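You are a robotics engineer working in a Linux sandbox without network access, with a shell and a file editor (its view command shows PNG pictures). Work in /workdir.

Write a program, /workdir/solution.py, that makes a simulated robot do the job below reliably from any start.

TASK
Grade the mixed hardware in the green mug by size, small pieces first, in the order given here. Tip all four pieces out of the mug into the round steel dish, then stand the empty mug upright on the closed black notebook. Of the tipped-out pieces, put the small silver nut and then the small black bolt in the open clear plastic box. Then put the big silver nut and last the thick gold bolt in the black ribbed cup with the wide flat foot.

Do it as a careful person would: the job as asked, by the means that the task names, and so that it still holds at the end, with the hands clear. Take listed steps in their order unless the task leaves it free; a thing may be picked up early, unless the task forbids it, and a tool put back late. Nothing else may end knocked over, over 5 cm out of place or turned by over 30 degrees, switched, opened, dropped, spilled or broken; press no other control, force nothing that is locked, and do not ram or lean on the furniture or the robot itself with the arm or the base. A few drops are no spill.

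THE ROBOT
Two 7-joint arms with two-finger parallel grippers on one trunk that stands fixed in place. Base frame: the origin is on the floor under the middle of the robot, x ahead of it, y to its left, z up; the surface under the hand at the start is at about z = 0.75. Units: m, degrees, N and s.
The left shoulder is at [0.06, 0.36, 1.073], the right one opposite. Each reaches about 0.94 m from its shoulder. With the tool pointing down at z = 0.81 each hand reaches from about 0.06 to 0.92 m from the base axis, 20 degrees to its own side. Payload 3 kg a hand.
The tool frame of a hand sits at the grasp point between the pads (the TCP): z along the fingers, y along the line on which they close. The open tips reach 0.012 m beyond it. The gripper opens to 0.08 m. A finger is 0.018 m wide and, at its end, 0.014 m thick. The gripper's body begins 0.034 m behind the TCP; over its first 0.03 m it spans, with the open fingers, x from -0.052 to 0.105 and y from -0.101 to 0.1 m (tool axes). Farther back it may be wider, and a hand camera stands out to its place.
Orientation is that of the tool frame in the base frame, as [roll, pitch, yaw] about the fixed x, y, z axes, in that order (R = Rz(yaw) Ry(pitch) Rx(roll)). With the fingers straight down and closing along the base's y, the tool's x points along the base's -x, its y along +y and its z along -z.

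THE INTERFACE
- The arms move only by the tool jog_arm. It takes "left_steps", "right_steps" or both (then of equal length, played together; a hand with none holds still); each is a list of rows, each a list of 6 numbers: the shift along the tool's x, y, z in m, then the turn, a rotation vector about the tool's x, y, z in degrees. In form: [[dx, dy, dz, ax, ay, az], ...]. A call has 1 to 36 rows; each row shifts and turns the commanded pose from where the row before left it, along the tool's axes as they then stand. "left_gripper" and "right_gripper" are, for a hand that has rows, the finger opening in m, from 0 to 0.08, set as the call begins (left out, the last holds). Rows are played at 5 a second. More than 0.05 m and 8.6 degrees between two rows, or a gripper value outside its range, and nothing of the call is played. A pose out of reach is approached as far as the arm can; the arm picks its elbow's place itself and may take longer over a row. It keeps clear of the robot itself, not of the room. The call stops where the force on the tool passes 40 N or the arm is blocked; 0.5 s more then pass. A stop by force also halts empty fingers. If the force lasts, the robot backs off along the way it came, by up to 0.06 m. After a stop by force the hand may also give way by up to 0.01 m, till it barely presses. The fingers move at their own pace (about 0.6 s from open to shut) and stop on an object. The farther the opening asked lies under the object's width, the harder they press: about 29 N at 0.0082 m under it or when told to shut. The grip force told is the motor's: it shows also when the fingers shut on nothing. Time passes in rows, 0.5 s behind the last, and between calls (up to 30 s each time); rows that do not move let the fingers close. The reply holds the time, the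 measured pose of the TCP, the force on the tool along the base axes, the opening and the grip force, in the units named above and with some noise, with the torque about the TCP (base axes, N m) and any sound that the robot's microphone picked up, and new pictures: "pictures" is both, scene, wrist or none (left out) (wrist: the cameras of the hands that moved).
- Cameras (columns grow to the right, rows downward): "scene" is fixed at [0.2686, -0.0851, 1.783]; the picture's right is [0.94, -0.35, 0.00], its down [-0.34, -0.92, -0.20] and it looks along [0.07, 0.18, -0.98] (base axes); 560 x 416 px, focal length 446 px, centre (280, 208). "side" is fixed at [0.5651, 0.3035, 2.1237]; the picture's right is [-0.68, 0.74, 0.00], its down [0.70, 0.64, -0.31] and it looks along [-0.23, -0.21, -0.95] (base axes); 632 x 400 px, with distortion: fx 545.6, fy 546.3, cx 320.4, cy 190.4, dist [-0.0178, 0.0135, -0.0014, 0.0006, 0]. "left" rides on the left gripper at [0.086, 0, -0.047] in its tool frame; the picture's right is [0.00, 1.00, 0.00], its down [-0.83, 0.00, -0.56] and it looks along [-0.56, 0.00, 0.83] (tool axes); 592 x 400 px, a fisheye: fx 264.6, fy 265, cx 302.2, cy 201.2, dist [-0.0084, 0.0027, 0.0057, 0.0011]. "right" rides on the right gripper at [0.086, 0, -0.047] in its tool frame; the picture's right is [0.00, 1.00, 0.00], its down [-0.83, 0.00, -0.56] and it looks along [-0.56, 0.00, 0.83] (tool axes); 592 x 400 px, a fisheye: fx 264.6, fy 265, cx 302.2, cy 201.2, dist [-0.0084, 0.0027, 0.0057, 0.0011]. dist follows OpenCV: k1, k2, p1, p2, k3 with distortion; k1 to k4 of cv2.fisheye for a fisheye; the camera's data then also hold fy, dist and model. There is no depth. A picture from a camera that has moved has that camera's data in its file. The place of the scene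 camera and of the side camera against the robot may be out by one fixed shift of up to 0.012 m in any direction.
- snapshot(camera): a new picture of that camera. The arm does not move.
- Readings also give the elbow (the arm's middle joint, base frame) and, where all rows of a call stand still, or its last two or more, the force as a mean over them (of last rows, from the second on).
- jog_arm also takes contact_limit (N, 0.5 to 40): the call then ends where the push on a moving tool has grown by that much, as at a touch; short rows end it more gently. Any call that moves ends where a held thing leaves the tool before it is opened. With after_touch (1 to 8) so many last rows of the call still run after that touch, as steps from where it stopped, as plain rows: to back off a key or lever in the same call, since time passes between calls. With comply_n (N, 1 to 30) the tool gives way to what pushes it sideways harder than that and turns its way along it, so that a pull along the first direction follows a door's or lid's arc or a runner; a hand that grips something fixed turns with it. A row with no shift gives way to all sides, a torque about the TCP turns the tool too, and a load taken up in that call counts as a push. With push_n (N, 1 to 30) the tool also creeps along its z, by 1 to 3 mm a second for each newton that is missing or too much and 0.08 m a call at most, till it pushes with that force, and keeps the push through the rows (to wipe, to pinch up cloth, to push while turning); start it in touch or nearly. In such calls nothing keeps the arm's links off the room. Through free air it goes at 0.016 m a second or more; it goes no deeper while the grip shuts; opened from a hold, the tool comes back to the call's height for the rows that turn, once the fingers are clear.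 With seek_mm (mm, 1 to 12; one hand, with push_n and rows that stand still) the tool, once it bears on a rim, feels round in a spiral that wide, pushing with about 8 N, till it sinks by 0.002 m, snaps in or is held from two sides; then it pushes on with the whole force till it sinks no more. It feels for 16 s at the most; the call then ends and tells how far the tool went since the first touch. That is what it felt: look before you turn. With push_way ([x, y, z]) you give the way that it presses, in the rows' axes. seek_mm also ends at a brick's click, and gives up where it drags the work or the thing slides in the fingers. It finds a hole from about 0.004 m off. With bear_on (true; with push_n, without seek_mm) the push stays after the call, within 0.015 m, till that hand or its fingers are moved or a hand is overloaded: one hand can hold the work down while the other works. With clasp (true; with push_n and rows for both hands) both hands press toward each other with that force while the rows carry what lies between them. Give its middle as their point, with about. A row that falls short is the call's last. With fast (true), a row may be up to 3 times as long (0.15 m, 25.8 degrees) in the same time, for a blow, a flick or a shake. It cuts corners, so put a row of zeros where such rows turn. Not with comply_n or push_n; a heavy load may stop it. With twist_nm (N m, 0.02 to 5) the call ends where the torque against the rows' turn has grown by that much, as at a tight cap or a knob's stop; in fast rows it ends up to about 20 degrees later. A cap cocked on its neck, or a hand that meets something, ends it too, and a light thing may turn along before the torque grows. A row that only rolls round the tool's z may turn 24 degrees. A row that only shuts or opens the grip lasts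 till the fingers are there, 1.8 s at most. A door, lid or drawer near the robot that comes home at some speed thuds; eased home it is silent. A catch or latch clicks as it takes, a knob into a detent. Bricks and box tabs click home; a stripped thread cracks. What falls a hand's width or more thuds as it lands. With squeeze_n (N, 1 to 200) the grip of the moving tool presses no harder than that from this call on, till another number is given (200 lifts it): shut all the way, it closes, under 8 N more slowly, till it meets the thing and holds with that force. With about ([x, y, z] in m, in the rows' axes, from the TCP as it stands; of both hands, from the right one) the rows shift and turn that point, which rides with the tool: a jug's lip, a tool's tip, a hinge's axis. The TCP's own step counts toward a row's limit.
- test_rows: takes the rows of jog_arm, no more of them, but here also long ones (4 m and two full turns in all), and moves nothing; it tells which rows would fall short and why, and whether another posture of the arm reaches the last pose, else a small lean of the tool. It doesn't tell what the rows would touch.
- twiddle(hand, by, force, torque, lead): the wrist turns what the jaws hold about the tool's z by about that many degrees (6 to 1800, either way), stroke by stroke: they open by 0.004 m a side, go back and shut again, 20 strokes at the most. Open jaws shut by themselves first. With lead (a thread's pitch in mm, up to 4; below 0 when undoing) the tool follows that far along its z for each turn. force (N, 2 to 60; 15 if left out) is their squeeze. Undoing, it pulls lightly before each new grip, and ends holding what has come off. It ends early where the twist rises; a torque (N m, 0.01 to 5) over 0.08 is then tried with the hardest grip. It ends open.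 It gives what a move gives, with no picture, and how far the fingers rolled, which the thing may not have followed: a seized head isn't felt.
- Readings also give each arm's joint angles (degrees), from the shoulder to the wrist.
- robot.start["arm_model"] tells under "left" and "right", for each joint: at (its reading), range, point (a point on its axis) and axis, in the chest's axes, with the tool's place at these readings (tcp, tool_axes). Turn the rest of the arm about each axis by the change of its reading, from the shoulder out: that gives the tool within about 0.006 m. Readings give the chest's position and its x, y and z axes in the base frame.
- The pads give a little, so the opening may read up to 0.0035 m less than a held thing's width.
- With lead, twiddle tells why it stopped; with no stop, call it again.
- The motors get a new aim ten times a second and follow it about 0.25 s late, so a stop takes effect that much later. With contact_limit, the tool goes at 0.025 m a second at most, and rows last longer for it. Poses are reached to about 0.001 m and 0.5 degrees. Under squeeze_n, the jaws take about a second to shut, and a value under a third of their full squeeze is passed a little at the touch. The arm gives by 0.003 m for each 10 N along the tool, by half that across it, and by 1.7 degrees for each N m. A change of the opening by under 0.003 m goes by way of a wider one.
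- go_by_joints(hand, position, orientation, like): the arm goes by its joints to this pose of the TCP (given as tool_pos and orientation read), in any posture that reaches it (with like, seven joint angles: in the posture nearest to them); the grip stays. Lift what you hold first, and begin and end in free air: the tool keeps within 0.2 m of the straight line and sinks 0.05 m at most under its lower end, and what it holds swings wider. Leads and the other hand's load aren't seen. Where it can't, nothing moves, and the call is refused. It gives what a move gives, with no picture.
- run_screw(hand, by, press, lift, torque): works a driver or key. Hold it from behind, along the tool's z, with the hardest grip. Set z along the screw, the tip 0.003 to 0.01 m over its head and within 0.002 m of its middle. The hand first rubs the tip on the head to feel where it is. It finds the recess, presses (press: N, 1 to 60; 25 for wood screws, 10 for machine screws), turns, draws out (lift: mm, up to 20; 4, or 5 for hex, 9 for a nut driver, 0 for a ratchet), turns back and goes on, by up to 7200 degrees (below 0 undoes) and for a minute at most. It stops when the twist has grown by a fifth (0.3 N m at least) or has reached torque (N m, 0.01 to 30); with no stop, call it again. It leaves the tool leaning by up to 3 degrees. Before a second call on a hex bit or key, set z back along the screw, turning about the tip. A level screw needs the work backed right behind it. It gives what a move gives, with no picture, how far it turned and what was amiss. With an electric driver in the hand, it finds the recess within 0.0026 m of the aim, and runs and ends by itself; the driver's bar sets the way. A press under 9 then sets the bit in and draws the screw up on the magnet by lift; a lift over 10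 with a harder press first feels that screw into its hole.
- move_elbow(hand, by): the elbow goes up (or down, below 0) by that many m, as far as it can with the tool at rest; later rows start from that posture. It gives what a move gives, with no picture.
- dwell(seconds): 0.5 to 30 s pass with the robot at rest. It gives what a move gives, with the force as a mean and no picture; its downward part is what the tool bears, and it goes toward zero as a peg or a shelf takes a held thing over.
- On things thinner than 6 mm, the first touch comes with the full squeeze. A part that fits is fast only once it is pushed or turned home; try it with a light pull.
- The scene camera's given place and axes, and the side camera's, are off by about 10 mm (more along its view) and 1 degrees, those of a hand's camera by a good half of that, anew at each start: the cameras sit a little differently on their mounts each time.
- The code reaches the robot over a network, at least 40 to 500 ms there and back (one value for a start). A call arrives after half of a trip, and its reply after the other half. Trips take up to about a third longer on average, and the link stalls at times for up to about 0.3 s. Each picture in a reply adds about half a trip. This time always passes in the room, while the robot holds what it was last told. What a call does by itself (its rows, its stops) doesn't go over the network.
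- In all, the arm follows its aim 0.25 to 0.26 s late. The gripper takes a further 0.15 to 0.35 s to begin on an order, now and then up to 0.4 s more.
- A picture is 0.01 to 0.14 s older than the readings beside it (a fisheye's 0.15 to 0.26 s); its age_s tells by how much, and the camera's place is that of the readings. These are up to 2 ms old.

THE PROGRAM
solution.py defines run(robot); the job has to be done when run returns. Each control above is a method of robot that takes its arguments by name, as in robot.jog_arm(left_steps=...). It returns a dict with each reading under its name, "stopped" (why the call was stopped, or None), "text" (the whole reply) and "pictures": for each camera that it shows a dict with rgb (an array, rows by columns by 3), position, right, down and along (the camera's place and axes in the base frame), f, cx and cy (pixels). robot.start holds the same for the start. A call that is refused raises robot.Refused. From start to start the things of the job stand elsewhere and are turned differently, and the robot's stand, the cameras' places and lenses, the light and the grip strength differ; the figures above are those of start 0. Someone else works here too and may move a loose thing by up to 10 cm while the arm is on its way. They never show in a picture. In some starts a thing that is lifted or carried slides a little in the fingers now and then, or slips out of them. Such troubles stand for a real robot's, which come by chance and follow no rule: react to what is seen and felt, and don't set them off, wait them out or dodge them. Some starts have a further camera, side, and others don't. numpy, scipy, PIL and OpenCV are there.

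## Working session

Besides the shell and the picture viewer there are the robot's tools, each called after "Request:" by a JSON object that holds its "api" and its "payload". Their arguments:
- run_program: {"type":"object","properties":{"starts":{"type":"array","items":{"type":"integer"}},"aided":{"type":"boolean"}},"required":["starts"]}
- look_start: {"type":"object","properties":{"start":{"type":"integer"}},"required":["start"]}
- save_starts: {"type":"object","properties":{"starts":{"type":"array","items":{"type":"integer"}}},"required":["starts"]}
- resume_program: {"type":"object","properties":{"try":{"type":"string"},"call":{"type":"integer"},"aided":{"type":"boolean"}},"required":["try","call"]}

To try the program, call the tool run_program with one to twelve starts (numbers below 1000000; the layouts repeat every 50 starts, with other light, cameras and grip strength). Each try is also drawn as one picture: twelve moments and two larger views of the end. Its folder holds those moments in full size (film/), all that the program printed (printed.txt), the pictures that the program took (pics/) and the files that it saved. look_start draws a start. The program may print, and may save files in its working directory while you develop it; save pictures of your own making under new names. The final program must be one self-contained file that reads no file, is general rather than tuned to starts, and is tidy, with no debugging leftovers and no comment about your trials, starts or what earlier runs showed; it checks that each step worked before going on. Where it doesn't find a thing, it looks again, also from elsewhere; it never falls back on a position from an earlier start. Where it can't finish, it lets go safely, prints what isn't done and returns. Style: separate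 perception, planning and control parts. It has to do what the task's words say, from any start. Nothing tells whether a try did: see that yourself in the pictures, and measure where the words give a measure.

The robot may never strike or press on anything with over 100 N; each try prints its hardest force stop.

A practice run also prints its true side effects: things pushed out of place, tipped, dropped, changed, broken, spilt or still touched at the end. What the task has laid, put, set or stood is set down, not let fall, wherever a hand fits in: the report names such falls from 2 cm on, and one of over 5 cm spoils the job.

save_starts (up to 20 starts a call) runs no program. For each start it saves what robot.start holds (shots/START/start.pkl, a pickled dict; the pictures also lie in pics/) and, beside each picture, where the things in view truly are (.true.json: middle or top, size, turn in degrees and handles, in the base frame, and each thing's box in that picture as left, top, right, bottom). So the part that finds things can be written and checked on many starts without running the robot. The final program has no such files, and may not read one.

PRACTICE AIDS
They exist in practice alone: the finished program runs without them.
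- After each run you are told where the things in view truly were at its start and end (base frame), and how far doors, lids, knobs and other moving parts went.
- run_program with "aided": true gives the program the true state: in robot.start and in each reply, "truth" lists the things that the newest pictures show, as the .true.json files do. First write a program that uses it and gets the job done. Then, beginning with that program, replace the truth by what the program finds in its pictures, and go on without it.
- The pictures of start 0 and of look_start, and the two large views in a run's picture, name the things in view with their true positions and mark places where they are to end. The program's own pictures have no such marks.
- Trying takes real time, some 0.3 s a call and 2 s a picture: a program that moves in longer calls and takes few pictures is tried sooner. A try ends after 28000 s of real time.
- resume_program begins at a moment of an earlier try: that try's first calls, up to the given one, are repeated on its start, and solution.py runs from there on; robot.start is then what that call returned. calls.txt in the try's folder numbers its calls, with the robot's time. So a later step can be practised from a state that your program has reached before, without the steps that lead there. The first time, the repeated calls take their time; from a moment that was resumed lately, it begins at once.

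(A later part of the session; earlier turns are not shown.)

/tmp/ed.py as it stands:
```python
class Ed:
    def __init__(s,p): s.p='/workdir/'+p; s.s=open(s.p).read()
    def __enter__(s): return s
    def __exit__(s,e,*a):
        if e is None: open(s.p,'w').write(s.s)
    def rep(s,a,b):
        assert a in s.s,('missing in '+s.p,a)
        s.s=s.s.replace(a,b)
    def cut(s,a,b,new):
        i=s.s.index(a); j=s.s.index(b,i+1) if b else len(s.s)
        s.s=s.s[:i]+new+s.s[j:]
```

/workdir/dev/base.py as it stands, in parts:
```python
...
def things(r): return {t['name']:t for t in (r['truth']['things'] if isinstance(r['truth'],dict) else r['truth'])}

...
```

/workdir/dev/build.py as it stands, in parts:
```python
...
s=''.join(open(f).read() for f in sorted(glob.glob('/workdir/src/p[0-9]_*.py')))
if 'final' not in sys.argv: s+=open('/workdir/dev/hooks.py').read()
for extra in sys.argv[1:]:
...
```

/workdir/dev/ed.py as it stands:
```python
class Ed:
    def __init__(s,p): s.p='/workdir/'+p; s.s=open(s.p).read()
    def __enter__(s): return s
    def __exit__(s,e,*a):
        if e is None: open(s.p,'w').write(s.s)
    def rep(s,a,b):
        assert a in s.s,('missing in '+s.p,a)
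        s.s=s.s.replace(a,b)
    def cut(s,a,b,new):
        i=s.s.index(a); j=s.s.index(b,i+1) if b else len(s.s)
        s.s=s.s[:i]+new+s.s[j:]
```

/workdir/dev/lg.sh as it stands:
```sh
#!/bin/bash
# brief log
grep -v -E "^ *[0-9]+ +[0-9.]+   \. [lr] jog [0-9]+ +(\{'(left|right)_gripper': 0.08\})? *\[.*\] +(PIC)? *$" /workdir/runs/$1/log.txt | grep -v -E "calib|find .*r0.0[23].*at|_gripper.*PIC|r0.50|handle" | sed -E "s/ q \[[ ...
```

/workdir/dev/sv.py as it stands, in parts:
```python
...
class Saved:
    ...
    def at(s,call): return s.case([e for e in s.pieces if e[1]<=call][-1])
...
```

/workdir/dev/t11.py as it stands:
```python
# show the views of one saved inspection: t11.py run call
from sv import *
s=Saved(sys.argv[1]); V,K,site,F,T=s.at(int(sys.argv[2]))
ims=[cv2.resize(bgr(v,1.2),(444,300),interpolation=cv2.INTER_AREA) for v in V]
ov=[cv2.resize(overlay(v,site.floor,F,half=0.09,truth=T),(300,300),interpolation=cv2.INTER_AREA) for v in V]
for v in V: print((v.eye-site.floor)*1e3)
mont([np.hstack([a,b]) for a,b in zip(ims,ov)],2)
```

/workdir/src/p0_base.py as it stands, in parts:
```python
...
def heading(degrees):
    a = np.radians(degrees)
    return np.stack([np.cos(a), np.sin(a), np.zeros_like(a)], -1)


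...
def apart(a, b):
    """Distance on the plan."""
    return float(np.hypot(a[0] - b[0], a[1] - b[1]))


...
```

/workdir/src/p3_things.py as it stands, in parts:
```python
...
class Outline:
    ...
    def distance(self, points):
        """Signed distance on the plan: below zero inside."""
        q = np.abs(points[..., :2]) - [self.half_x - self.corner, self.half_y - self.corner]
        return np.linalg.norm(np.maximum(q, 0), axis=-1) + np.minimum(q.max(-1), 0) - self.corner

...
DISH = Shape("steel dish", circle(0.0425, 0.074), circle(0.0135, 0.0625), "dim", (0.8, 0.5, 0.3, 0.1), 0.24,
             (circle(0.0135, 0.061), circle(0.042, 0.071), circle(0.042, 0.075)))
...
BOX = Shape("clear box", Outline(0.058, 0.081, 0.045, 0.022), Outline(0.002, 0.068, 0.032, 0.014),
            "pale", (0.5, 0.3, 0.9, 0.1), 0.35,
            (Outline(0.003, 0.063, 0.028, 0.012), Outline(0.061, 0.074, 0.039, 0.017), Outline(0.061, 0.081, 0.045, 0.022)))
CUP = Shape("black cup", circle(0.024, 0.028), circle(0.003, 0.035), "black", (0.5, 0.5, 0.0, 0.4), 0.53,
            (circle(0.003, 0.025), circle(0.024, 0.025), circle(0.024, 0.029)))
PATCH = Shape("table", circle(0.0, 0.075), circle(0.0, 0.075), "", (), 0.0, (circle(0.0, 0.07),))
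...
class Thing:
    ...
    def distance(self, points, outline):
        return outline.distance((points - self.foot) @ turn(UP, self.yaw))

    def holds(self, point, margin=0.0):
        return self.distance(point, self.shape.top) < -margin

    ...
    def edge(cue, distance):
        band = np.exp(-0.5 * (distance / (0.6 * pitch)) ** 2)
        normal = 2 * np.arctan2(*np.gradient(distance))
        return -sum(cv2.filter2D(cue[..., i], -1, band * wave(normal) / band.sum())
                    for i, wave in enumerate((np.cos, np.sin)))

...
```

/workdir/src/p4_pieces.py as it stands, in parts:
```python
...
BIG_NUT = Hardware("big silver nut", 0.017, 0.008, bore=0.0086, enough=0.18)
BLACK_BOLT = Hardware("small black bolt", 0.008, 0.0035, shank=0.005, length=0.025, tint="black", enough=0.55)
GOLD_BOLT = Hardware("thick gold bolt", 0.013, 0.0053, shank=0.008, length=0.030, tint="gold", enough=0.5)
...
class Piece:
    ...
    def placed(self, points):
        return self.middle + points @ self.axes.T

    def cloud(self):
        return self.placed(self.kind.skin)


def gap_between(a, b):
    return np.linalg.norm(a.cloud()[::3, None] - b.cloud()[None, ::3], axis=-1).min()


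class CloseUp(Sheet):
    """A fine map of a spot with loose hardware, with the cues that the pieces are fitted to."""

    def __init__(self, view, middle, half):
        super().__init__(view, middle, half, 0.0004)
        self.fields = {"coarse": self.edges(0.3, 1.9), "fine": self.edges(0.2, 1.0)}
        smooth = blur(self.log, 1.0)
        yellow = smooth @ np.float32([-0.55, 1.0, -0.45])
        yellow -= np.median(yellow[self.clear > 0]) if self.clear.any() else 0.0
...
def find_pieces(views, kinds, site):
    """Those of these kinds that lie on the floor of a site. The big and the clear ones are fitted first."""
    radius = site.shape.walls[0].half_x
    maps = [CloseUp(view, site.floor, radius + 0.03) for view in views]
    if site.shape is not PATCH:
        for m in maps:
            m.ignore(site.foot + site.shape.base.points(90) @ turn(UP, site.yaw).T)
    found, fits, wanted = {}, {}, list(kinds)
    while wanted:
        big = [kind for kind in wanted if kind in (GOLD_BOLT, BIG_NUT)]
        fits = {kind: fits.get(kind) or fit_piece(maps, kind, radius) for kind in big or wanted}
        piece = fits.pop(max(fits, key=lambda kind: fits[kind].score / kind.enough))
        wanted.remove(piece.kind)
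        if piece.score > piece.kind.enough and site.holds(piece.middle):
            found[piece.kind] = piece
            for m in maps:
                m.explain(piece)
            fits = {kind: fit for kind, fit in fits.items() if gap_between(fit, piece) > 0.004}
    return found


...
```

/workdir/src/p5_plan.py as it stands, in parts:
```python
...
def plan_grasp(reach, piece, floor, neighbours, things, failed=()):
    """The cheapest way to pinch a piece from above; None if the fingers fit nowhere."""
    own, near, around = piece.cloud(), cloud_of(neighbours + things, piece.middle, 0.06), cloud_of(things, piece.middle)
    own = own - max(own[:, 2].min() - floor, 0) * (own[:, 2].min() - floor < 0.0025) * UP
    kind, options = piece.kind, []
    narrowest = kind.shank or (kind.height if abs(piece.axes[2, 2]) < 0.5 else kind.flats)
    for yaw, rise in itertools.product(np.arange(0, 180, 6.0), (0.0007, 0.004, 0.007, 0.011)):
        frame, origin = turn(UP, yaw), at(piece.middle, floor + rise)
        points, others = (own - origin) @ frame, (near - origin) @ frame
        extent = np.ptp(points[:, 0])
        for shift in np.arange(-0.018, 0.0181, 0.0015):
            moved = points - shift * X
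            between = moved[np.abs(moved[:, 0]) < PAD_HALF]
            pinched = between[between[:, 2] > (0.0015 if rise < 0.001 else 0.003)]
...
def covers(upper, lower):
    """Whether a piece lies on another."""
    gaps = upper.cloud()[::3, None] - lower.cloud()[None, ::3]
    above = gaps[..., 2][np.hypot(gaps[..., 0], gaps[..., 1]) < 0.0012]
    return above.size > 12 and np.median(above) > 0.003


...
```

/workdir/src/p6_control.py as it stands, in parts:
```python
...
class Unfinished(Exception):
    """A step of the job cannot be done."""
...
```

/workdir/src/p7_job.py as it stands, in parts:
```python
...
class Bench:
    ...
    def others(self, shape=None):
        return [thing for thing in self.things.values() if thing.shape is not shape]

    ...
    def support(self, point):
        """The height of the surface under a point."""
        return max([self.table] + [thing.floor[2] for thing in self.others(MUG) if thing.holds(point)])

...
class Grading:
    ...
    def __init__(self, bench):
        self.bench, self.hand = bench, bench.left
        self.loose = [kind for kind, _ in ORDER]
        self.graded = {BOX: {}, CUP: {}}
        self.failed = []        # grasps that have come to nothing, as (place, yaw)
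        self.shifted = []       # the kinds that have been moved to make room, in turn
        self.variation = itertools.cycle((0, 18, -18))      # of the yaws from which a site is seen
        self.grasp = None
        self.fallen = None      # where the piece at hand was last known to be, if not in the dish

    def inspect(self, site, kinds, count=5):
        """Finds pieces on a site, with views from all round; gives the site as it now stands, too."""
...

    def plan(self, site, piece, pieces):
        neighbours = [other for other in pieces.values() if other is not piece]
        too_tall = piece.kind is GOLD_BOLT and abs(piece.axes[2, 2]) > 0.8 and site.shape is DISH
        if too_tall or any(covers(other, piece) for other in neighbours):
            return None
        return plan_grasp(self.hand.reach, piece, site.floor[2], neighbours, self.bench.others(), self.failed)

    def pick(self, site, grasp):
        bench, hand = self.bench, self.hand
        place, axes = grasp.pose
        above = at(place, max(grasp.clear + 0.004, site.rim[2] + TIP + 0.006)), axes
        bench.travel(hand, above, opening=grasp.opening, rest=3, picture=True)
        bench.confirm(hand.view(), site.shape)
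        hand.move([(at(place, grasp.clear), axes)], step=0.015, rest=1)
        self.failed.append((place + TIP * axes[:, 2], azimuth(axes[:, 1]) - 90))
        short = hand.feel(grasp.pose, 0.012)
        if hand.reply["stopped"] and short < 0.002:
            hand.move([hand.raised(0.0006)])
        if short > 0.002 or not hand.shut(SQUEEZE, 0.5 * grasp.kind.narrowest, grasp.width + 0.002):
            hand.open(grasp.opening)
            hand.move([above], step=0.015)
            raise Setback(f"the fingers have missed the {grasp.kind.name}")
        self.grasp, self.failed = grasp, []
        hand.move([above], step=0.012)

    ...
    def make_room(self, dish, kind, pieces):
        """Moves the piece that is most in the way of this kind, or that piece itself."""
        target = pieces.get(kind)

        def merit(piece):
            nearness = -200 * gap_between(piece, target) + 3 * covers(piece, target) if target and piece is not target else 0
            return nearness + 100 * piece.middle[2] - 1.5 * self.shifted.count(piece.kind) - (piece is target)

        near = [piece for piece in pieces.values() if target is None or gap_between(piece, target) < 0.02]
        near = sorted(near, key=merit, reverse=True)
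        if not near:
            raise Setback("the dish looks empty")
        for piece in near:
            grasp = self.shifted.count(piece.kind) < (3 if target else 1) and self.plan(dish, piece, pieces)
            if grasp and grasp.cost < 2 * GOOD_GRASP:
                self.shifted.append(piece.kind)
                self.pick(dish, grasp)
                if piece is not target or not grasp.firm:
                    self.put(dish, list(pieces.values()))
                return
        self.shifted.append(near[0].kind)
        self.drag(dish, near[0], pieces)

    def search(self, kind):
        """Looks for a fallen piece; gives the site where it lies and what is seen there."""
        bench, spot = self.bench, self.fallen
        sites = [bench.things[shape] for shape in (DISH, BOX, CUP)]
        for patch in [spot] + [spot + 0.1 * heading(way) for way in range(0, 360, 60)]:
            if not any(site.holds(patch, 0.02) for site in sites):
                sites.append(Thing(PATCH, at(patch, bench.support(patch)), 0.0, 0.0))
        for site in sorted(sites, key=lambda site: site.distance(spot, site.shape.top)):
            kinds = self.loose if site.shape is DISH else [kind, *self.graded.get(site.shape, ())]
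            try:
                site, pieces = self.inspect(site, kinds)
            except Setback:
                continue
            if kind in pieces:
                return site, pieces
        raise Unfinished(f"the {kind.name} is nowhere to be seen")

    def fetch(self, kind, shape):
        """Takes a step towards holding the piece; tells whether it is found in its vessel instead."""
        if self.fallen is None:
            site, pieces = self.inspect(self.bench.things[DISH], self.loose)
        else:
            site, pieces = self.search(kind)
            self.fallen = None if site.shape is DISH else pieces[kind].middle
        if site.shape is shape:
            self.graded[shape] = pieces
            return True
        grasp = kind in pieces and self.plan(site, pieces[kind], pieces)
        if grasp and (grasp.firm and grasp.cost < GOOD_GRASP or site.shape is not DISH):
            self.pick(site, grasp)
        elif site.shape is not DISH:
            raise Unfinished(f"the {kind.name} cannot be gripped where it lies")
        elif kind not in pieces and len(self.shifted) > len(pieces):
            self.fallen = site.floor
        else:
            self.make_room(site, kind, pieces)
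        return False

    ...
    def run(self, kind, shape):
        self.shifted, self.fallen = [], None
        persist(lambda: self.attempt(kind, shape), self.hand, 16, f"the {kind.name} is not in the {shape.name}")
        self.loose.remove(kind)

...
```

```bash
cd /workdir
cat > /tmp/e.py <<'E'
import sys; sys.path.insert(0,'/workdir/dev')
from ed import Ed
with Ed('src/p4_pieces.py') as e:
    e.rep('tint="black", enough=0.55)','tint="black", enough=0.65)')
    e.rep('''    def cloud(self):
        return self.placed(self.kind.skin)
''','''    def cloud(self):
        return self.placed(self.kind.skin)

    @property
    def bottom(self):
        return self.placed(self.kind.hull)[:, 2].min()

    @property
    def stands(self):
        """Whether a bolt stands on end, or a nut on edge."""
        return abs(self.axes[2, 2]) > 0.8 if self.kind.shank else abs(self.axes[2, 2]) < 0.5
''')
    e.rep('''    found, fits, wanted = {}, {}, list(kinds)
''','''    paling = 0.65 if site.shape is BOX else 1.0      # the box's high walls keep the camera far from its floor
    found, fits, wanted = {}, {}, list(kinds)
''')
    e.rep('if piece.score > piece.kind.enough and','if piece.score > paling * piece.kind.enough and')
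with Ed('src/p5_plan.py') as e:
    e.rep("(kind.height if abs(piece.axes[2, 2]) < 0.5 else kind.flats)","(kind.height if piece.stands else kind.flats)")
with Ed('src/p7_job.py') as e:
    e.cut('    def plan(self, site, piece, pieces):','    def pick(self, site, grasp):','''    def plan(self, site, piece, pieces):
        """A grasp for a piece; None if it is covered, or would stand too tall in the cup unless laid flat."""
        neighbours = [other for other in pieces.values() if other is not piece]
        too_tall = piece.kind in (BIG_NUT, GOLD_BOLT) and piece.stands and site.shape is DISH
        if too_tall and self.dragged.count(piece.kind) < 3 or any(covers(other, piece) for other in neighbours):
            return None
        floor = max(site.floor[2], piece.bottom - 0.005)
        return plan_grasp(self.hand.reach, piece, floor, neighbours, self.bench.others(), self.failed)

''')
    e.rep('''        self.variation =''','''        self.dragged = []       # those of them that were dragged
        self.variation =''')
    e.rep('''        self.shifted.append(near[0].kind)
''','''        self.shifted.append(near[0].kind)
        self.dragged.append(near[0].kind)
''')
    e.rep("self.shifted, self.fallen = [], None","self.shifted, self.dragged, self.fallen = [], [], None")
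    e.cut('    def search(self, kind):','    def fetch(self, kind, shape):','''    def search(self, kind):
        """Looks for a fallen piece around where it fell and back along its way; gives the site where it
        shows best and what is seen there."""
        bench, spot = self.bench, self.fallen
        sites = [bench.things[shape] for shape in (DISH, BOX, CUP)]
        way_back = np.linspace(spot, sites[0].foot, 2 + int(apart(spot, sites[0].foot) / 0.1))
        for patch in [*way_back[:-1], *(spot + 0.1 * heading(np.arange(0, 360, 60)))]:
            if not any(site.holds(patch, 0.02) for site in sites):
                sites.append(Thing(PATCH, at(patch, bench.support(patch)), 0.0, 0.0))
        finds = []
        for site in sorted(sites, key=lambda site: site.distance(spot, site.shape.top)):
            kinds = self.loose if site.shape is DISH else [kind, *self.graded.get(site.shape, ())]
            try:
                site, pieces = self.inspect(site, kinds)
            except Setback:
                continue
            if kind in pieces:
                finds.append((site, pieces))
                if pieces[kind].score > 1.25 * kind.enough:
                    break
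        if not finds:
            raise Unfinished(f"the {kind.name} is nowhere to be seen")
        return max(finds, key=lambda find: find[1][kind].score)

''')
    e.rep("        if site.shape is shape:\n","        if site.shape is shape and lies_deep(pieces[kind], site):\n")
    e.rep('''        if kind in pieces:
            self.graded[shape].update(pieces)
        return kind in pieces
''','''        if kind not in pieces or not lies_deep(pieces[kind], vessel):
            return False
        self.graded[shape].update(pieces)
        return True
''')
with Ed('src/p4_pieces.py') as e:
    e.rep('''class CloseUp(Sheet):''','''def lies_deep(piece, vessel):
    """Whether a piece has come down into a vessel, and is not perched on its rim or on another piece."""
    return piece.bottom < vessel.floor[2] + 0.013


class CloseUp(Sheet):''')
E
python3 /tmp/e.py && python3 dev/build.py
```

```text
1643 lines
```

Request:
{"api": "run_program", "payload": {"starts": [10,2,4,5,8,9,11,12], "aided": true}}

```text
start 10: the program ran to its end; ended at 517 s after 139 calls; force stops 0; side effects: none; picture: runs/015_start10/film.png
truly, at the start (base frame, m): mug middle [0.35, -0.298, 0.797], turned -90.0 degrees; steel parts dish middle [0.315, -0.098, 0.771], turned 64.0 degrees; notebook middle [0.56, -0.21, 0.756], turned -90.0 degrees; spares box middle [0.293, 0.388, 0.78], turned -107.0 degrees; short five-millimetre bolt middle [0.331, -0.289, 0.76], turned -85.0 degrees; ten-millimetre nut middle [0.346, -0.262, 0.761], turned -90.0 degrees; ribbed end cap middle [0.55, -0.035, 0.762], turned -48.0 degrees; short eight-millimetre bolt middle [0.371, -0.284, 0.762], turned -90.0 degrees; yellow bolt middle [0.515, -0.34, 0.768], turned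 -78.0 degrees; yellow nut middle [0.515, -0.34, 0.764], turned -78.0 degrees; vented controller lid middle [0.559, 0.228, 0.784], turned -61.0 degrees; big silver bolt middle [0.55, -0.4, 0.771], turned -78.0 degrees; big silver nut middle [0.55, -0.4, 0.765], turned -78.0 degrees; black controller box middle [0.566, 0.231, 0.766], turned -69.0 degrees; green circuit board middle [0.63, -0.5, 0.76], turned -82.0 degrees; small black pot middle [0.84, 0.023, 0.767], turned -90.0 degrees
truly, at the end (base frame, m): mug middle [0.548, -0.222, 0.81], turned -139.0 degrees; steel parts dish middle [0.315, -0.098, 0.771], turned 64.0 degrees; notebook middle [0.56, -0.21, 0.756], turned -90.0 degrees; six-millimetre nut middle [0.302, 0.403, 0.756], turned 153.0 degrees; spares box middle [0.293, 0.388, 0.78], turned -107.0 degrees; short five-millimetre bolt middle [0.282, 0.365, 0.768], turned 175.0 degrees; ten-millimetre nut middle [0.55, -0.035, 0.762], turned -54.0 degrees; ribbed end cap middle [0.55, -0.035, 0.762], turned -48.0 degrees; short eight-millimetre bolt middle [0.56, -0.05, 0.772], turned -31.0 degrees; big silver bolt middle [0.55, -0.4, 0.771], turned -78.0 degrees; big silver nut middle [0.55, -0.4, 0.765], turned -78.0 degrees; yellow bolt middle [0.515, -0.34, 0.768], turned -78.0 degrees; yellow nut middle [0.515, -0.34, 0.764], turned -78.0 degrees; soldering iron middle [0.644, -0.615, 0.793], turned -90.0 degrees; green circuit board middle [0.63, -0.5, 0.76], turned -82.0 degrees; black controller box cord middle [0.667, 0.478, 0.764]
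truly, parts that move: controller power button slides from 0 (shut) to 2 (open) mm: -0 at the start, -0 to -0 on the way, -0 at the end

start 2: the program ran to its end; ended at 518 s after 138 calls; force stops 0; side effects: none; picture: runs/015_start2/film.png
truly, at the start (base frame, m): mug middle [0.35, -0.198, 0.797], turned -90.0 degrees; steel parts dish middle [0.294, 0.067, 0.771], turned -150.0 degrees; notebook middle [0.589, -0.098, 0.756], turned 96.0 degrees; six-millimetre nut middle [0.348, -0.198, 0.759], turned -90.0 degrees; spares box middle [0.305, 0.292, 0.78], turned 23.0 degrees; short five-millimetre bolt middle [0.331, -0.189, 0.76], turned -85.0 degrees; ten-millimetre nut middle [0.346, -0.162, 0.761], turned -90.0 degrees; ribbed end cap middle [0.551, 0.195, 0.762], turned 150.0 degrees; short eight-millimetre bolt middle [0.371, -0.184, 0.762], turned -90.0 degrees; vented controller lid middle [0.559, 0.328, 0.784], turned -61.0 degrees; yellow bolt middle [0.515, -0.24, 0.768], turned -78.0 degrees; yellow nut middle [0.515, -0.24, 0.764], turned -78.0 degrees; big silver bolt middle [0.55, -0.3, 0.771], turned -78.0 degrees; big silver nut middle [0.55, -0.3, 0.765], turned -78.0 degrees; black controller box middle [0.566, 0.331, 0.766], turned -69.0 degrees
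truly, at the end (base frame, m): mug middle [0.578, -0.112, 0.81], turned -129.0 degrees; steel parts dish middle [0.294, 0.067, 0.771], turned -150.0 degrees; notebook middle [0.589, -0.098, 0.756], turned 96.0 degrees; spares box middle [0.305, 0.292, 0.78], turned 23.0 degrees; short five-millimetre bolt middle [0.32, 0.314, 0.757], turned -120.0 degrees; ten-millimetre nut middle [0.55, 0.192, 0.762], turned 162.0 degrees; ribbed end cap middle [0.55, 0.192, 0.762], turned 149.0 degrees; short eight-millimetre bolt middle [0.565, 0.184, 0.772], turned 139.0 degrees; soldering iron middle [0.644, -0.515, 0.793], turned -90.0 degrees; vented controller lid middle [0.559, 0.328, 0.784], turned -61.0 degrees; soldering iron cord middle [0.581, -0.601, 0.757]; black controller box middle [0.566, 0.331, 0.766], turned -69.0 degrees; big silver bolt middle [0.55, -0.3, 0.771], turned -78.0 degrees; big silver nut middle [0.55, -0.3, 0.765], turned -78.0 degrees; green circuit board middle [0.63, -0.4, 0.76], turned -82.0 degrees; soldering iron rest middle [0.65, -0.515, 0.778], turned -90.0 degrees
truly, parts that move: controller power button slides from 0 (shut) to 2 (open) mm: -0 at the start, -0 to -0 on the way, -0 at the end

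start 4: the program ran to its end; ended at 611 s after 161 calls; force stops 2, the hardest at 40 N; side effects: none; picture: runs/015_start4/film.png
truly, at the start (base frame, m): mug middle [0.35, -0.198, 0.797], turned -90.0 degrees; steel parts dish middle [0.403, 0.142, 0.771], turned -82.0 degrees; notebook middle [0.582, -0.081, 0.756], turned -171.0 degrees; spares box middle [0.372, 0.341, 0.78], turned 76.0 degrees; short five-millimetre bolt middle [0.331, -0.189, 0.76], turned -85.0 degrees; ten-millimetre nut middle [0.346, -0.162, 0.761], turned -90.0 degrees; ribbed end cap middle [0.584, 0.192, 0.762], turned -22.0 degrees; short eight-millimetre bolt middle [0.371, -0.184, 0.762], turned -90.0 degrees; big silver bolt middle [0.55, -0.3, 0.771], turned -78.0 degrees; big silver nut middle [0.55, -0.3, 0.765], turned -78.0 degrees; yellow bolt middle [0.515, -0.24, 0.768], turned -78.0 degrees; yellow nut middle [0.515, -0.24, 0.764], turned -78.0 degrees; green circuit board middle [0.63, -0.4, 0.76], turned -82.0 degrees; soldering iron middle [0.644, -0.515, 0.793], turned -90.0 degrees; soldering iron rest middle [0.65, -0.515, 0.778], turned -90.0 degrees; vented controller lid middle [0.559, 0.328, 0.784], turned -61.0 degrees
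truly, at the end (base frame, m): mug middle [0.576, -0.092, 0.81], turned -125.0 degrees; steel parts dish middle [0.392, 0.146, 0.771], turned -77.0 degrees; notebook middle [0.582, -0.081, 0.756], turned -171.0 degrees; six-millimetre nut middle [0.373, 0.347, 0.756], turned -2.0 degrees; spares box middle [0.372, 0.341, 0.78], turned 75.0 degrees; short five-millimetre bolt middle [0.36, 0.321, 0.757], turned -59.0 degrees; ten-millimetre nut middle [0.592, 0.184, 0.762], turned -146.0 degrees; ribbed end cap middle [0.584, 0.192, 0.762], turned -22.0 degrees; short eight-millimetre bolt middle [0.588, 0.193, 0.759], turned 29.0 degrees; soldering iron middle [0.644, -0.515, 0.793], turned -90.0 degrees; vented controller lid middle [0.559, 0.328, 0.784], turned -61.0 degrees; soldering iron cord middle [0.581, -0.601, 0.757]; black controller box middle [0.566, 0.331, 0.766], turned -69.0 degrees; big silver bolt middle [0.55, -0.3, 0.771], turned -78.0 degrees; big silver nut middle [0.55, -0.3, 0.765], turned -78.0 degrees; green circuit board middle [0.63, -0.4, 0.76], turned -82.0 degrees
truly, parts that move: touch pad slides from 0 (shut) to 1 (open) mm: -0 at the start, -0 to -0 on the way, -0 at the end; controller power button slides from 0 (shut) to 2 (open) mm: -0 at the start, -0 to -0 on the way, -0 at the end
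228 the small black bolt is not in the clear box: the fingers have missed the small black bolt; trying again
314 the small black bolt is not in the clear box: the fingers have missed the big silver nut; trying again

start 5: the program ran to its end; ended at 498 s after 131 calls; force stops 0; side effects: none; picture: runs/015_start5/film.png
truly, at the start (base frame, m): mug middle [0.35, -0.248, 0.797], turned -90.0 degrees; steel parts dish middle [0.408, 0.041, 0.771], turned 99.0 degrees; notebook middle [0.56, -0.16, 0.756], turned -90.0 degrees; spares box middle [0.297, 0.216, 0.78], turned 180.0 degrees; short five-millimetre bolt middle [0.331, -0.239, 0.76], turned -85.0 degrees; ten-millimetre nut middle [0.346, -0.212, 0.761], turned -90.0 degrees; ribbed end cap middle [0.565, 0.117, 0.762], turned 35.0 degrees; short eight-millimetre bolt middle [0.371, -0.234, 0.762], turned -90.0 degrees; big silver bolt middle [0.55, -0.35, 0.771], turned -78.0 degrees; big silver nut middle [0.55, -0.35, 0.765], turned -78.0 degrees; soldering iron middle [0.644, -0.565, 0.793], turned -90.0 degrees; yellow bolt middle [0.515, -0.29, 0.768], turned -78.0 degrees; yellow nut middle [0.515, -0.29, 0.764], turned -78.0 degrees; green circuit board middle [0.63, -0.45, 0.76], turned -82.0 degrees; soldering iron rest middle [0.65, -0.565, 0.778], turned -90.0 degrees; vented controller lid middle [0.559, 0.278, 0.784], turned -61.0 degrees
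truly, at the end (base frame, m): mug middle [0.55, -0.169, 0.81], turned -137.0 degrees; steel parts dish middle [0.409, 0.041, 0.771], turned 98.0 degrees; notebook middle [0.56, -0.16, 0.756], turned -90.0 degrees; six-millimetre nut middle [0.314, 0.208, 0.759], turned 169.0 degrees; spares box middle [0.297, 0.216, 0.78], turned 180.0 degrees; short five-millimetre bolt middle [0.266, 0.225, 0.757], turned 165.0 degrees; ten-millimetre nut middle [0.566, 0.117, 0.758], turned -85.0 degrees; ribbed end cap middle [0.566, 0.117, 0.762], turned 35.0 degrees; short eight-millimetre bolt middle [0.569, 0.114, 0.766], turned 148.0 degrees; soldering iron middle [0.644, -0.565, 0.793], turned -90.0 degrees; big silver bolt middle [0.55, -0.35, 0.771], turned -78.0 degrees; big silver nut middle [0.55, -0.35, 0.765], turned -78.0 degrees; yellow bolt middle [0.515, -0.29, 0.768], turned -78.0 degrees; yellow nut middle [0.515, -0.29, 0.764], turned -78.0 degrees; green circuit board middle [0.63, -0.45, 0.76], turned -82.0 degrees; soldering iron cord middle [0.581, -0.651, 0.757]
truly, parts that move: controller power button slides from 0 (shut) to 2 (open) mm: -0 at the start, -0 to -0 on the way, -0 at the end

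start 8: the program ran to its end; ended at 385 s after 107 calls; force stops 0; side effects: none; picture: runs/015_start8/film.png
truly, at the start (base frame, m): mug middle [0.4, -0.198, 0.797], turned -90.0 degrees; steel parts dish middle [0.335, 0.067, 0.771], turned -73.0 degrees; notebook middle [0.582, -0.017, 0.756], turned -65.0 degrees; spares box middle [0.394, 0.461, 0.78], turned 55.0 degrees; short five-millimetre bolt middle [0.381, -0.189, 0.76], turned -85.0 degrees; ten-millimetre nut middle [0.396, -0.162, 0.761], turned -90.0 degrees; ribbed end cap middle [0.641, 0.194, 0.762], turned 108.0 degrees; short eight-millimetre bolt middle [0.421, -0.184, 0.762], turned -90.0 degrees; big silver bolt middle [0.6, -0.3, 0.771], turned -78.0 degrees; big silver nut middle [0.6, -0.3, 0.765], turned -78.0 degrees; yellow bolt middle [0.565, -0.24, 0.768], turned -78.0 degrees; yellow nut middle [0.565, -0.24, 0.764], turned -78.0 degrees; vented controller lid middle [0.609, 0.328, 0.784], turned -61.0 degrees; green circuit board middle [0.68, -0.4, 0.76], turned -82.0 degrees; black controller box middle [0.616, 0.331, 0.766], turned -69.0 degrees; soldering iron middle [0.694, -0.515, 0.793], turned -90.0 degrees
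truly, at the end (base frame, m): mug middle [0.576, -0.03, 0.81], turned -122.0 degrees; steel parts dish middle [0.335, 0.067, 0.771], turned -73.0 degrees; notebook middle [0.582, -0.017, 0.756], turned -65.0 degrees; spares box middle [0.394, 0.461, 0.78], turned 55.0 degrees; ten-millimetre nut middle [0.645, 0.204, 0.758], turned -96.0 degrees; ribbed end cap middle [0.641, 0.194, 0.762], turned 108.0 degrees; short eight-millimetre bolt middle [0.635, 0.186, 0.759], turned -47.0 degrees; soldering iron middle [0.694, -0.515, 0.793], turned -90.0 degrees; vented controller lid middle [0.609, 0.328, 0.784], turned -61.0 degrees; soldering iron cord middle [0.631, -0.601, 0.757]; black controller box middle [0.616, 0.331, 0.766], turned -69.0 degrees; big silver bolt middle [0.6, -0.3, 0.771], turned -78.0 degrees; big silver nut middle [0.6, -0.3, 0.765], turned -78.0 degrees
truly, parts that move: controller power button slides from 0 (shut) to 2 (open) mm: -0 at the start, -0 to -0 on the way, -0 at the end
62 the mug does not stand empty on the notebook: it has slipped from the fingers; trying again
63 the mug does not stand empty on the notebook: the arm was stopped; trying again

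start 9: the program ran to its end; ended at 487 s after 132 calls; force stops 0; side effects: none; picture: runs/015_start9/film.png
truly, at the start (base frame, m): mug middle [0.35, -0.248, 0.797], turned -90.0 degrees; steel parts dish middle [0.303, -0.012, 0.771], turned -9.0 degrees; notebook middle [0.58, -0.143, 0.756], turned -3.0 degrees; six-millimetre nut middle [0.348, -0.248, 0.759], turned -90.0 degrees; spares box middle [0.363, 0.386, 0.78], turned -49.0 degrees; short five-millimetre bolt middle [0.331, -0.239, 0.76], turned -85.0 degrees; ten-millimetre nut middle [0.346, -0.212, 0.761], turned -90.0 degrees; ribbed end cap middle [0.689, 0.108, 0.762], turned 6.0 degrees; short eight-millimetre bolt middle [0.371, -0.234, 0.762], turned -90.0 degrees; yellow bolt middle [0.515, -0.29, 0.768], turned -78.0 degrees; big silver bolt middle [0.55, -0.35, 0.771], turned -78.0 degrees; big silver nut middle [0.55, -0.35, 0.765], turned -78.0 degrees; green circuit board middle [0.63, -0.45, 0.76], turned -82.0 degrees; soldering iron middle [0.644, -0.565, 0.793], turned -90.0 degrees
truly, at the end (base frame, m): mug middle [0.569, -0.152, 0.81], turned -138.0 degrees; steel parts dish middle [0.303, -0.012, 0.771], turned -9.0 degrees; notebook middle [0.58, -0.143, 0.756], turned -3.0 degrees; spares box middle [0.363, 0.386, 0.78], turned -49.0 degrees; ten-millimetre nut middle [0.692, 0.108, 0.758], turned -82.0 degrees; ribbed end cap middle [0.689, 0.108, 0.762], turned 6.0 degrees; short eight-millimetre bolt middle [0.694, 0.102, 0.766], turned 152.0 degrees; soldering iron middle [0.644, -0.565, 0.793], turned -90.0 degrees; big silver bolt middle [0.55, -0.35, 0.771], turned -78.0 degrees; big silver nut middle [0.55, -0.35, 0.765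], turned -78.0 degrees; yellow bolt middle [0.515, -0.29, 0.768], turned -78.0 degrees; yellow nut middle [0.515, -0.29, 0.764], turned -78.0 degrees; green circuit board middle [0.63, -0.45, 0.76], turned -82.0 degrees; soldering iron cord middle [0.581, -0.651, 0.757]; vented controller lid middle [0.559, 0.278, 0.784], turned -61.0 degrees; long six-millimetre bolt middle [0.646, 0.462, 0.754], turned 110.0 degrees
truly, parts that move: touch pad slides from 0 (shut) to 1 (open) mm: -0 at the start, -0 to -0 on the way, -0 at the end; controller power button slides from 0 (shut) to 2 (open) mm: -0 at the start, -0 to -0 on the way, -0 at the end
286 the big silver nut is not in the black cup: the fingers have missed the thick gold bolt; trying again

start 11: the program ran to its end; ended at 470 s after 121 calls; force stops 0; side effects: none; picture: runs/015_start11/film.png
truly, at the start (base frame, m): mug middle [0.35, -0.298, 0.797], turned -90.0 degrees; steel parts dish middle [0.34, -0.107, 0.771], turned -134.0 degrees; notebook middle [0.586, -0.201, 0.756], turned -1.0 degrees; spares box middle [0.367, 0.144, 0.78], turned -36.0 degrees; short five-millimetre bolt middle [0.331, -0.289, 0.76], turned -85.0 degrees; ten-millimetre nut middle [0.346, -0.262, 0.761], turned -90.0 degrees; ribbed end cap middle [0.726, 0.156, 0.762], turned -19.0 degrees; short eight-millimetre bolt middle [0.371, -0.284, 0.762], turned -90.0 degrees; vented controller lid middle [0.559, 0.228, 0.784], turned -61.0 degrees; big silver bolt middle [0.55, -0.4, 0.771], turned -78.0 degrees; yellow bolt middle [0.515, -0.34, 0.768], turned -78.0 degrees; big silver nut middle [0.55, -0.4, 0.765], turned -78.0 degrees; yellow nut middle [0.515, -0.34, 0.764],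 turned -78.0 degrees; black controller box middle [0.566, 0.231, 0.766], turned -69.0 degrees; soldering iron middle [0.644, -0.615, 0.793], turned -90.0 degrees; green circuit board middle [0.63, -0.5, 0.76], turned -82.0 degrees
truly, at the end (base frame, m): mug middle [0.575, -0.214, 0.81], turned -140.0 degrees; steel parts dish middle [0.34, -0.107, 0.771], turned -134.0 degrees; notebook middle [0.586, -0.201, 0.756], turned -1.0 degrees; spares box middle [0.367, 0.144, 0.78], turned -37.0 degrees; short five-millimetre bolt middle [0.344, 0.16, 0.757], turned 145.0 degrees; ten-millimetre nut middle [0.72, 0.153, 0.758], turned -16.0 degrees; ribbed end cap middle [0.726, 0.156, 0.762], turned -19.0 degrees; short eight-millimetre bolt middle [0.731, 0.157, 0.765], turned 165.0 degrees; big silver bolt middle [0.55, -0.4, 0.771], turned -78.0 degrees; big silver nut middle [0.55, -0.4, 0.765], turned -78.0 degrees; yellow bolt middle [0.515, -0.34, 0.768], turned -78.0 degrees; yellow nut middle [0.515, -0.34, 0.764], turned -78.0 degrees; soldering iron middle [0.644, -0.615, 0.793], turned -90.0 degrees; green circuit board middle [0.63, -0.5, 0.76], turned -82.0 degrees; black controller box cord middle [0.667, 0.478, 0.764]; controller plug middle [0.768, 0.6, 0.88], turned -90.0 degrees
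truly, parts that move: controller power button slides from 0 (shut) to 2 (open) mm: -0 at the start, -0 to -0 on the way, -0 at the end

start 12: the program ran to its end; ended at 903 s after 228 calls; force stops 0; side effects: none; picture: runs/015_start12/film.png
truly, at the start (base frame, m): mug middle [0.35, -0.298, 0.797], turned -90.0 degrees; steel parts dish middle [0.308, -0.096, 0.771], turned -143.0 degrees; notebook middle [0.6, -0.201, 0.756], turned 77.0 degrees; spares box middle [0.303, 0.219, 0.78], turned -129.0 degrees; short five-millimetre bolt middle [0.331, -0.289, 0.76], turned -85.0 degrees; ten-millimetre nut middle [0.346, -0.262, 0.761], turned -90.0 degrees; ribbed end cap middle [0.491, 0.055, 0.762], turned -126.0 degrees; short eight-millimetre bolt middle [0.371, -0.284, 0.762], turned -90.0 degrees; big silver bolt middle [0.55, -0.4, 0.771], turned -78.0 degrees; big silver nut middle [0.55, -0.4, 0.765], turned -78.0 degrees; yellow bolt middle [0.515, -0.34, 0.768], turned -78.0 degrees; yellow nut middle [0.515, -0.34, 0.764], turned -78.0 degrees; soldering iron middle [0.644, -0.615, 0.793], turned -90.0 degrees; green circuit board middle [0.63, -0.5, 0.76], turned -82.0 degrees; vented controller lid middle [0.559, 0.228, 0.784], turned -61.0 degrees; small black pot middle [0.839, 0.023, 0.767], turned -90.0 degrees
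truly, at the end (base frame, m): mug middle [0.59, -0.205, 0.81], turned -139.0 degrees; steel parts dish middle [0.308, -0.096, 0.771], turned -142.0 degrees; notebook middle [0.6, -0.201, 0.756], turned 77.0 degrees; spares box middle [0.303, 0.219, 0.78], turned -129.0 degrees; short five-millimetre bolt middle [0.273, 0.192, 0.757], turned -31.0 degrees; ten-millimetre nut middle [0.493, 0.056, 0.762], turned -35.0 degrees; ribbed end cap middle [0.493, 0.056, 0.762], turned -125.0 degrees; short eight-millimetre bolt middle [0.269, -0.101, 0.769], turned -54.0 degrees; big silver bolt middle [0.55, -0.4, 0.771], turned -78.0 degrees; big silver nut middle [0.55, -0.4, 0.765], turned -78.0 degrees; yellow bolt middle [0.515, -0.34, 0.768], turned -78.0 degrees; yellow nut middle [0.515, -0.34, 0.764], turned -78.0 degrees; soldering iron middle [0.644, -0.615, 0.793], turned -90.0 degrees; green circuit board middle [0.63, -0.5, 0.76], turned -82.0 degrees; black controller box cord middle [0.667, 0.478, 0.764]; controller plug middle [0.768, 0.6, 0.88], turned -90.0 degrees
truly, parts that move: controller power button slides from 0 (shut) to 2 (open) mm: -0 at the start, -0 to -0 on the way, -0 at the end; touch pad slides from 0 (shut) to 1 (open) mm: -0 at the start, -0 to -0 on the way, -0 at the end
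263 the small black bolt is not in the clear box: the fingers have missed the small black bolt; trying again
510 the thick gold bolt is not in the black cup: the steel dish has moved; trying again
536 the thick gold bolt is not in the black cup: the steel dish has moved; trying again
562 the thick gold bolt is not in the black cup: the steel dish has moved; trying again
587 the thick gold bolt is not in the black cup: the steel dish has moved; trying again
614 the thick gold bolt is not in the black cup: the steel dish has moved; trying again
640 the thick gold bolt is not in the black cup: the steel dish has moved; trying again
665 the thick gold bolt is not in the black cup: the steel dish has moved; trying again
691 the thick gold bolt is not in the black cup: the steel dish has moved; trying again
717 the thick gold bolt is not in the black cup: the steel dish has moved; trying again
742 the thick gold bolt is not in the black cup: the steel dish has moved; trying again
769 the thick gold bolt is not in the black cup: the steel dish has moved; trying again
794 the thick gold bolt is not in the black cup: the steel dish has moved; trying again
820 the thick gold bolt is not in the black cup: the steel dish has moved; trying again
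846 the thick gold bolt is not in the black cup: the steel dish has moved; trying again
872 the thick gold bolt is not in the black cup: the steel dish has moved; trying again
897 the thick gold bolt is not in the black cup: the steel dish has moved; trying again
897 Stopped: the thick gold bolt is not in the black cup. Not done: put the thick gold bolt in the black cup.
```

```bash
cd /workdir
echo "=== 4"; dev/lg.sh 015_start4 140 | grep -v -E "silhouette|find (black note|green)" | sed -n 5,62p
```

```text
=== 4
18 inhand pivot 8 tilt 37 true 38
20 . r 9 c: 4.0 [620. -80.5 851.9] w5.9 STOP5
21 . r 3 g: 0.03 [620. -80.4 851.9] w30.0 
23 empty True
29 piece small nut 0.60 tilt 8 at [-8.2 19.5 4.6] err [0. -0.9 2.7]
29 piece black bolt 1.05 tilt 96 at [-44.8 9.7 5.2] err [0.4 -0.7 2.3]
29 piece big nut 0.63 tilt 6 at [-32.8 36.1 5.9] err [0.4 -1.3 2. ]
29 piece gold bolt 1.02 tilt 96 at [-9.6 0.5 7.3] err [-0.4 -0.9 2.4]
29 grasp small nut firm cost 7.8 width 10.6 open 17.0 at [401.5 165.4 776.8] lean 0 0.2s
32 . l 8 c: 3.0 [400.9 165.4 776.4] w17.2 STOP8
34 . l 3 g: 0.0 [401.6 164.8 776.9] w10.0 STOP1
36 find clear box 1 r0.12 z751 0.60 at [372. 339.6] err [0. -1.4]
36 release clear box at [-4.6 7.9 28.6] tips 16.6 lean 6 2.2s
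38 . l 14 c: 3.0 [368.2 347.3 781.7] w10.0 
39 . l 3 g: 0.014 [368.3 347.6 781.7] w14.2 
43 piece clear box | small nut 0.33 tilt 9 at [2.5 6.9 6.2] err [-0.1 -0.5 3.8]
48 piece black bolt 0.94 tilt 91 at [-44.7 10.3 5.9] err [0.5 -0.9 3. ]
48 piece big nut 0.62 tilt 6 at [-33.5 36.8 5.8] err [-0.3 -1.4 1.9]
48 piece gold bolt 1.03 tilt 96 at [-9.7 1.2 7.4] err [-0.5 -1. 2.5]
48 grasp black bolt cost 12.4 width 8.5 open 12.9 at [364. 135.8 776.8] lean 0 0.2s
48 grasp black bolt cost 12.4 width 8.5 open 12.9 at [364. 135.8 776.8] lean 0 0.2s
51 . l 8 c: 3.0 [363.3 135.2 779.6] w13.0 STOP8
52 . l 3 g: 0.0128 [363.4 135.2 779.6] w12.9 
53 PRINT the black bolt is not in the clear box: the fingers have missed the small black bolt; trying again
58 piece black bolt 1.03 tilt 95 at [-44.3 10.7 4.9] err [0.1 -0.5 2. ]
58 piece big nut 0.61 tilt 5 at [-32.8 37. 5.7] err [-0.4 -1.2 1.8]
58 piece gold bolt 0.97 tilt 95 at [-9.2 1.2 7.3] err [0.2 -1. 2.4]
58 grasp black bolt cost 16.3 width 8.4 open 12.9 at [363.5 136.2 776.8] lean 0 0.2s
58 grasp big nut None 0.4s
58 grasp black bolt cost 16.3 width 8.4 open 12.9 at [363.5 136.2 776.8] lean 0 0.2s
58 grasp gold bolt firm cost 0.1 width 8.3 open 18.4 at [393.2 142. 776.8] lean 0 0.4s
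61 . l 8 c: 3.0 [392.3 141.6 777.6] w18.2 
62 . l 3 g: 0.0 [392.3 141.7 777.6] w6.6 
63 release steel dish at [29.9 -0.3 12.5] tips 0.5 lean 0 0.3s
65 . l 12 c: 3.0 [431.8 140.5 777.5] w6.5 STOP12
66 . l 3 g: 0.012 [431.9 140.5 777.5] w11.7 
72 piece black bolt 1.06 tilt 95 at [-44.4 10.8 5.3] err [-0. -0.4 2.4]
72 piece big nut 0.67 tilt 5 at [-32.7 37. 6.1] err [-0.3 -1.2 2.2]
72 piece gold bolt 0.90 tilt 96 at [28.9 -0.9 7.5] err [-0.7 -1.1 2.5]
72 grasp black bolt cost 10.4 width 12.3 open 21.1 at [365.4 141.4 776.8] lean 0 0.2s
72 grasp big nut cost 10.8 width 17.0 open 21.7 at [380.4 172.2 780.1] lean 0 0.3s
75 . l 5 c: 3.0 [379.9 173.2 780.6] w21.7 
76 . l 3 g: 0.0 [379.8 173.3 779.6] w0.0 STOP1
77 . l 3 g: 0.0217 [379.8 173.2 779.6] w22.0 
78 PRINT the black bolt is not in the clear box: the fingers have missed the big nut; trying again
83 piece black bolt 0.98 tilt 95 at [-43.9 9.9 4.5] err [0.5 -0.3 1.6]
83 piece big nut 0.57 tilt 4 at [-36.9 35.9 5.6] err [-0.5 -1.3 1.7]
83 piece gold bolt 1.05 tilt 94 at [29.9 -1.9 7.8] err [0.3 -1.1 2.9]
83 grasp black bolt cost 10.1 width 12.7 open 20.5 at [364.3 142.2 776.8] lean 0 0.2s
83 grasp big nut None 0.3s
83 grasp black bolt cost 10.1 width 12.7 open 20.5 at [364.3 142.2 776.8] lean 0 0.2s
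86 . l 6 c: 3.0 [363.8 141.6 776.6] w20.8 
87 . l 3 g: 0.0 [363.9 141.7 776.3] w13.0 STOP1
88 release steel dish at [0.5 -29.8 12.7] tips 0.7 lean 0 0.2s
90 . l 12 c: 3.0 [400.8 112.8 777.1] w13.0 
91 . l 3 g: 0.017 [401.3 112.3 777.2] w17.0 
97 piece black bolt 1.03 tilt 96 at [-44.1 11.3 4.7] err [0.3 -1.1 1.8]
97 piece big nut 0.61 tilt 5 at [-37. 35.3 5.6] err [-0.6 -1.1 1.7]
```

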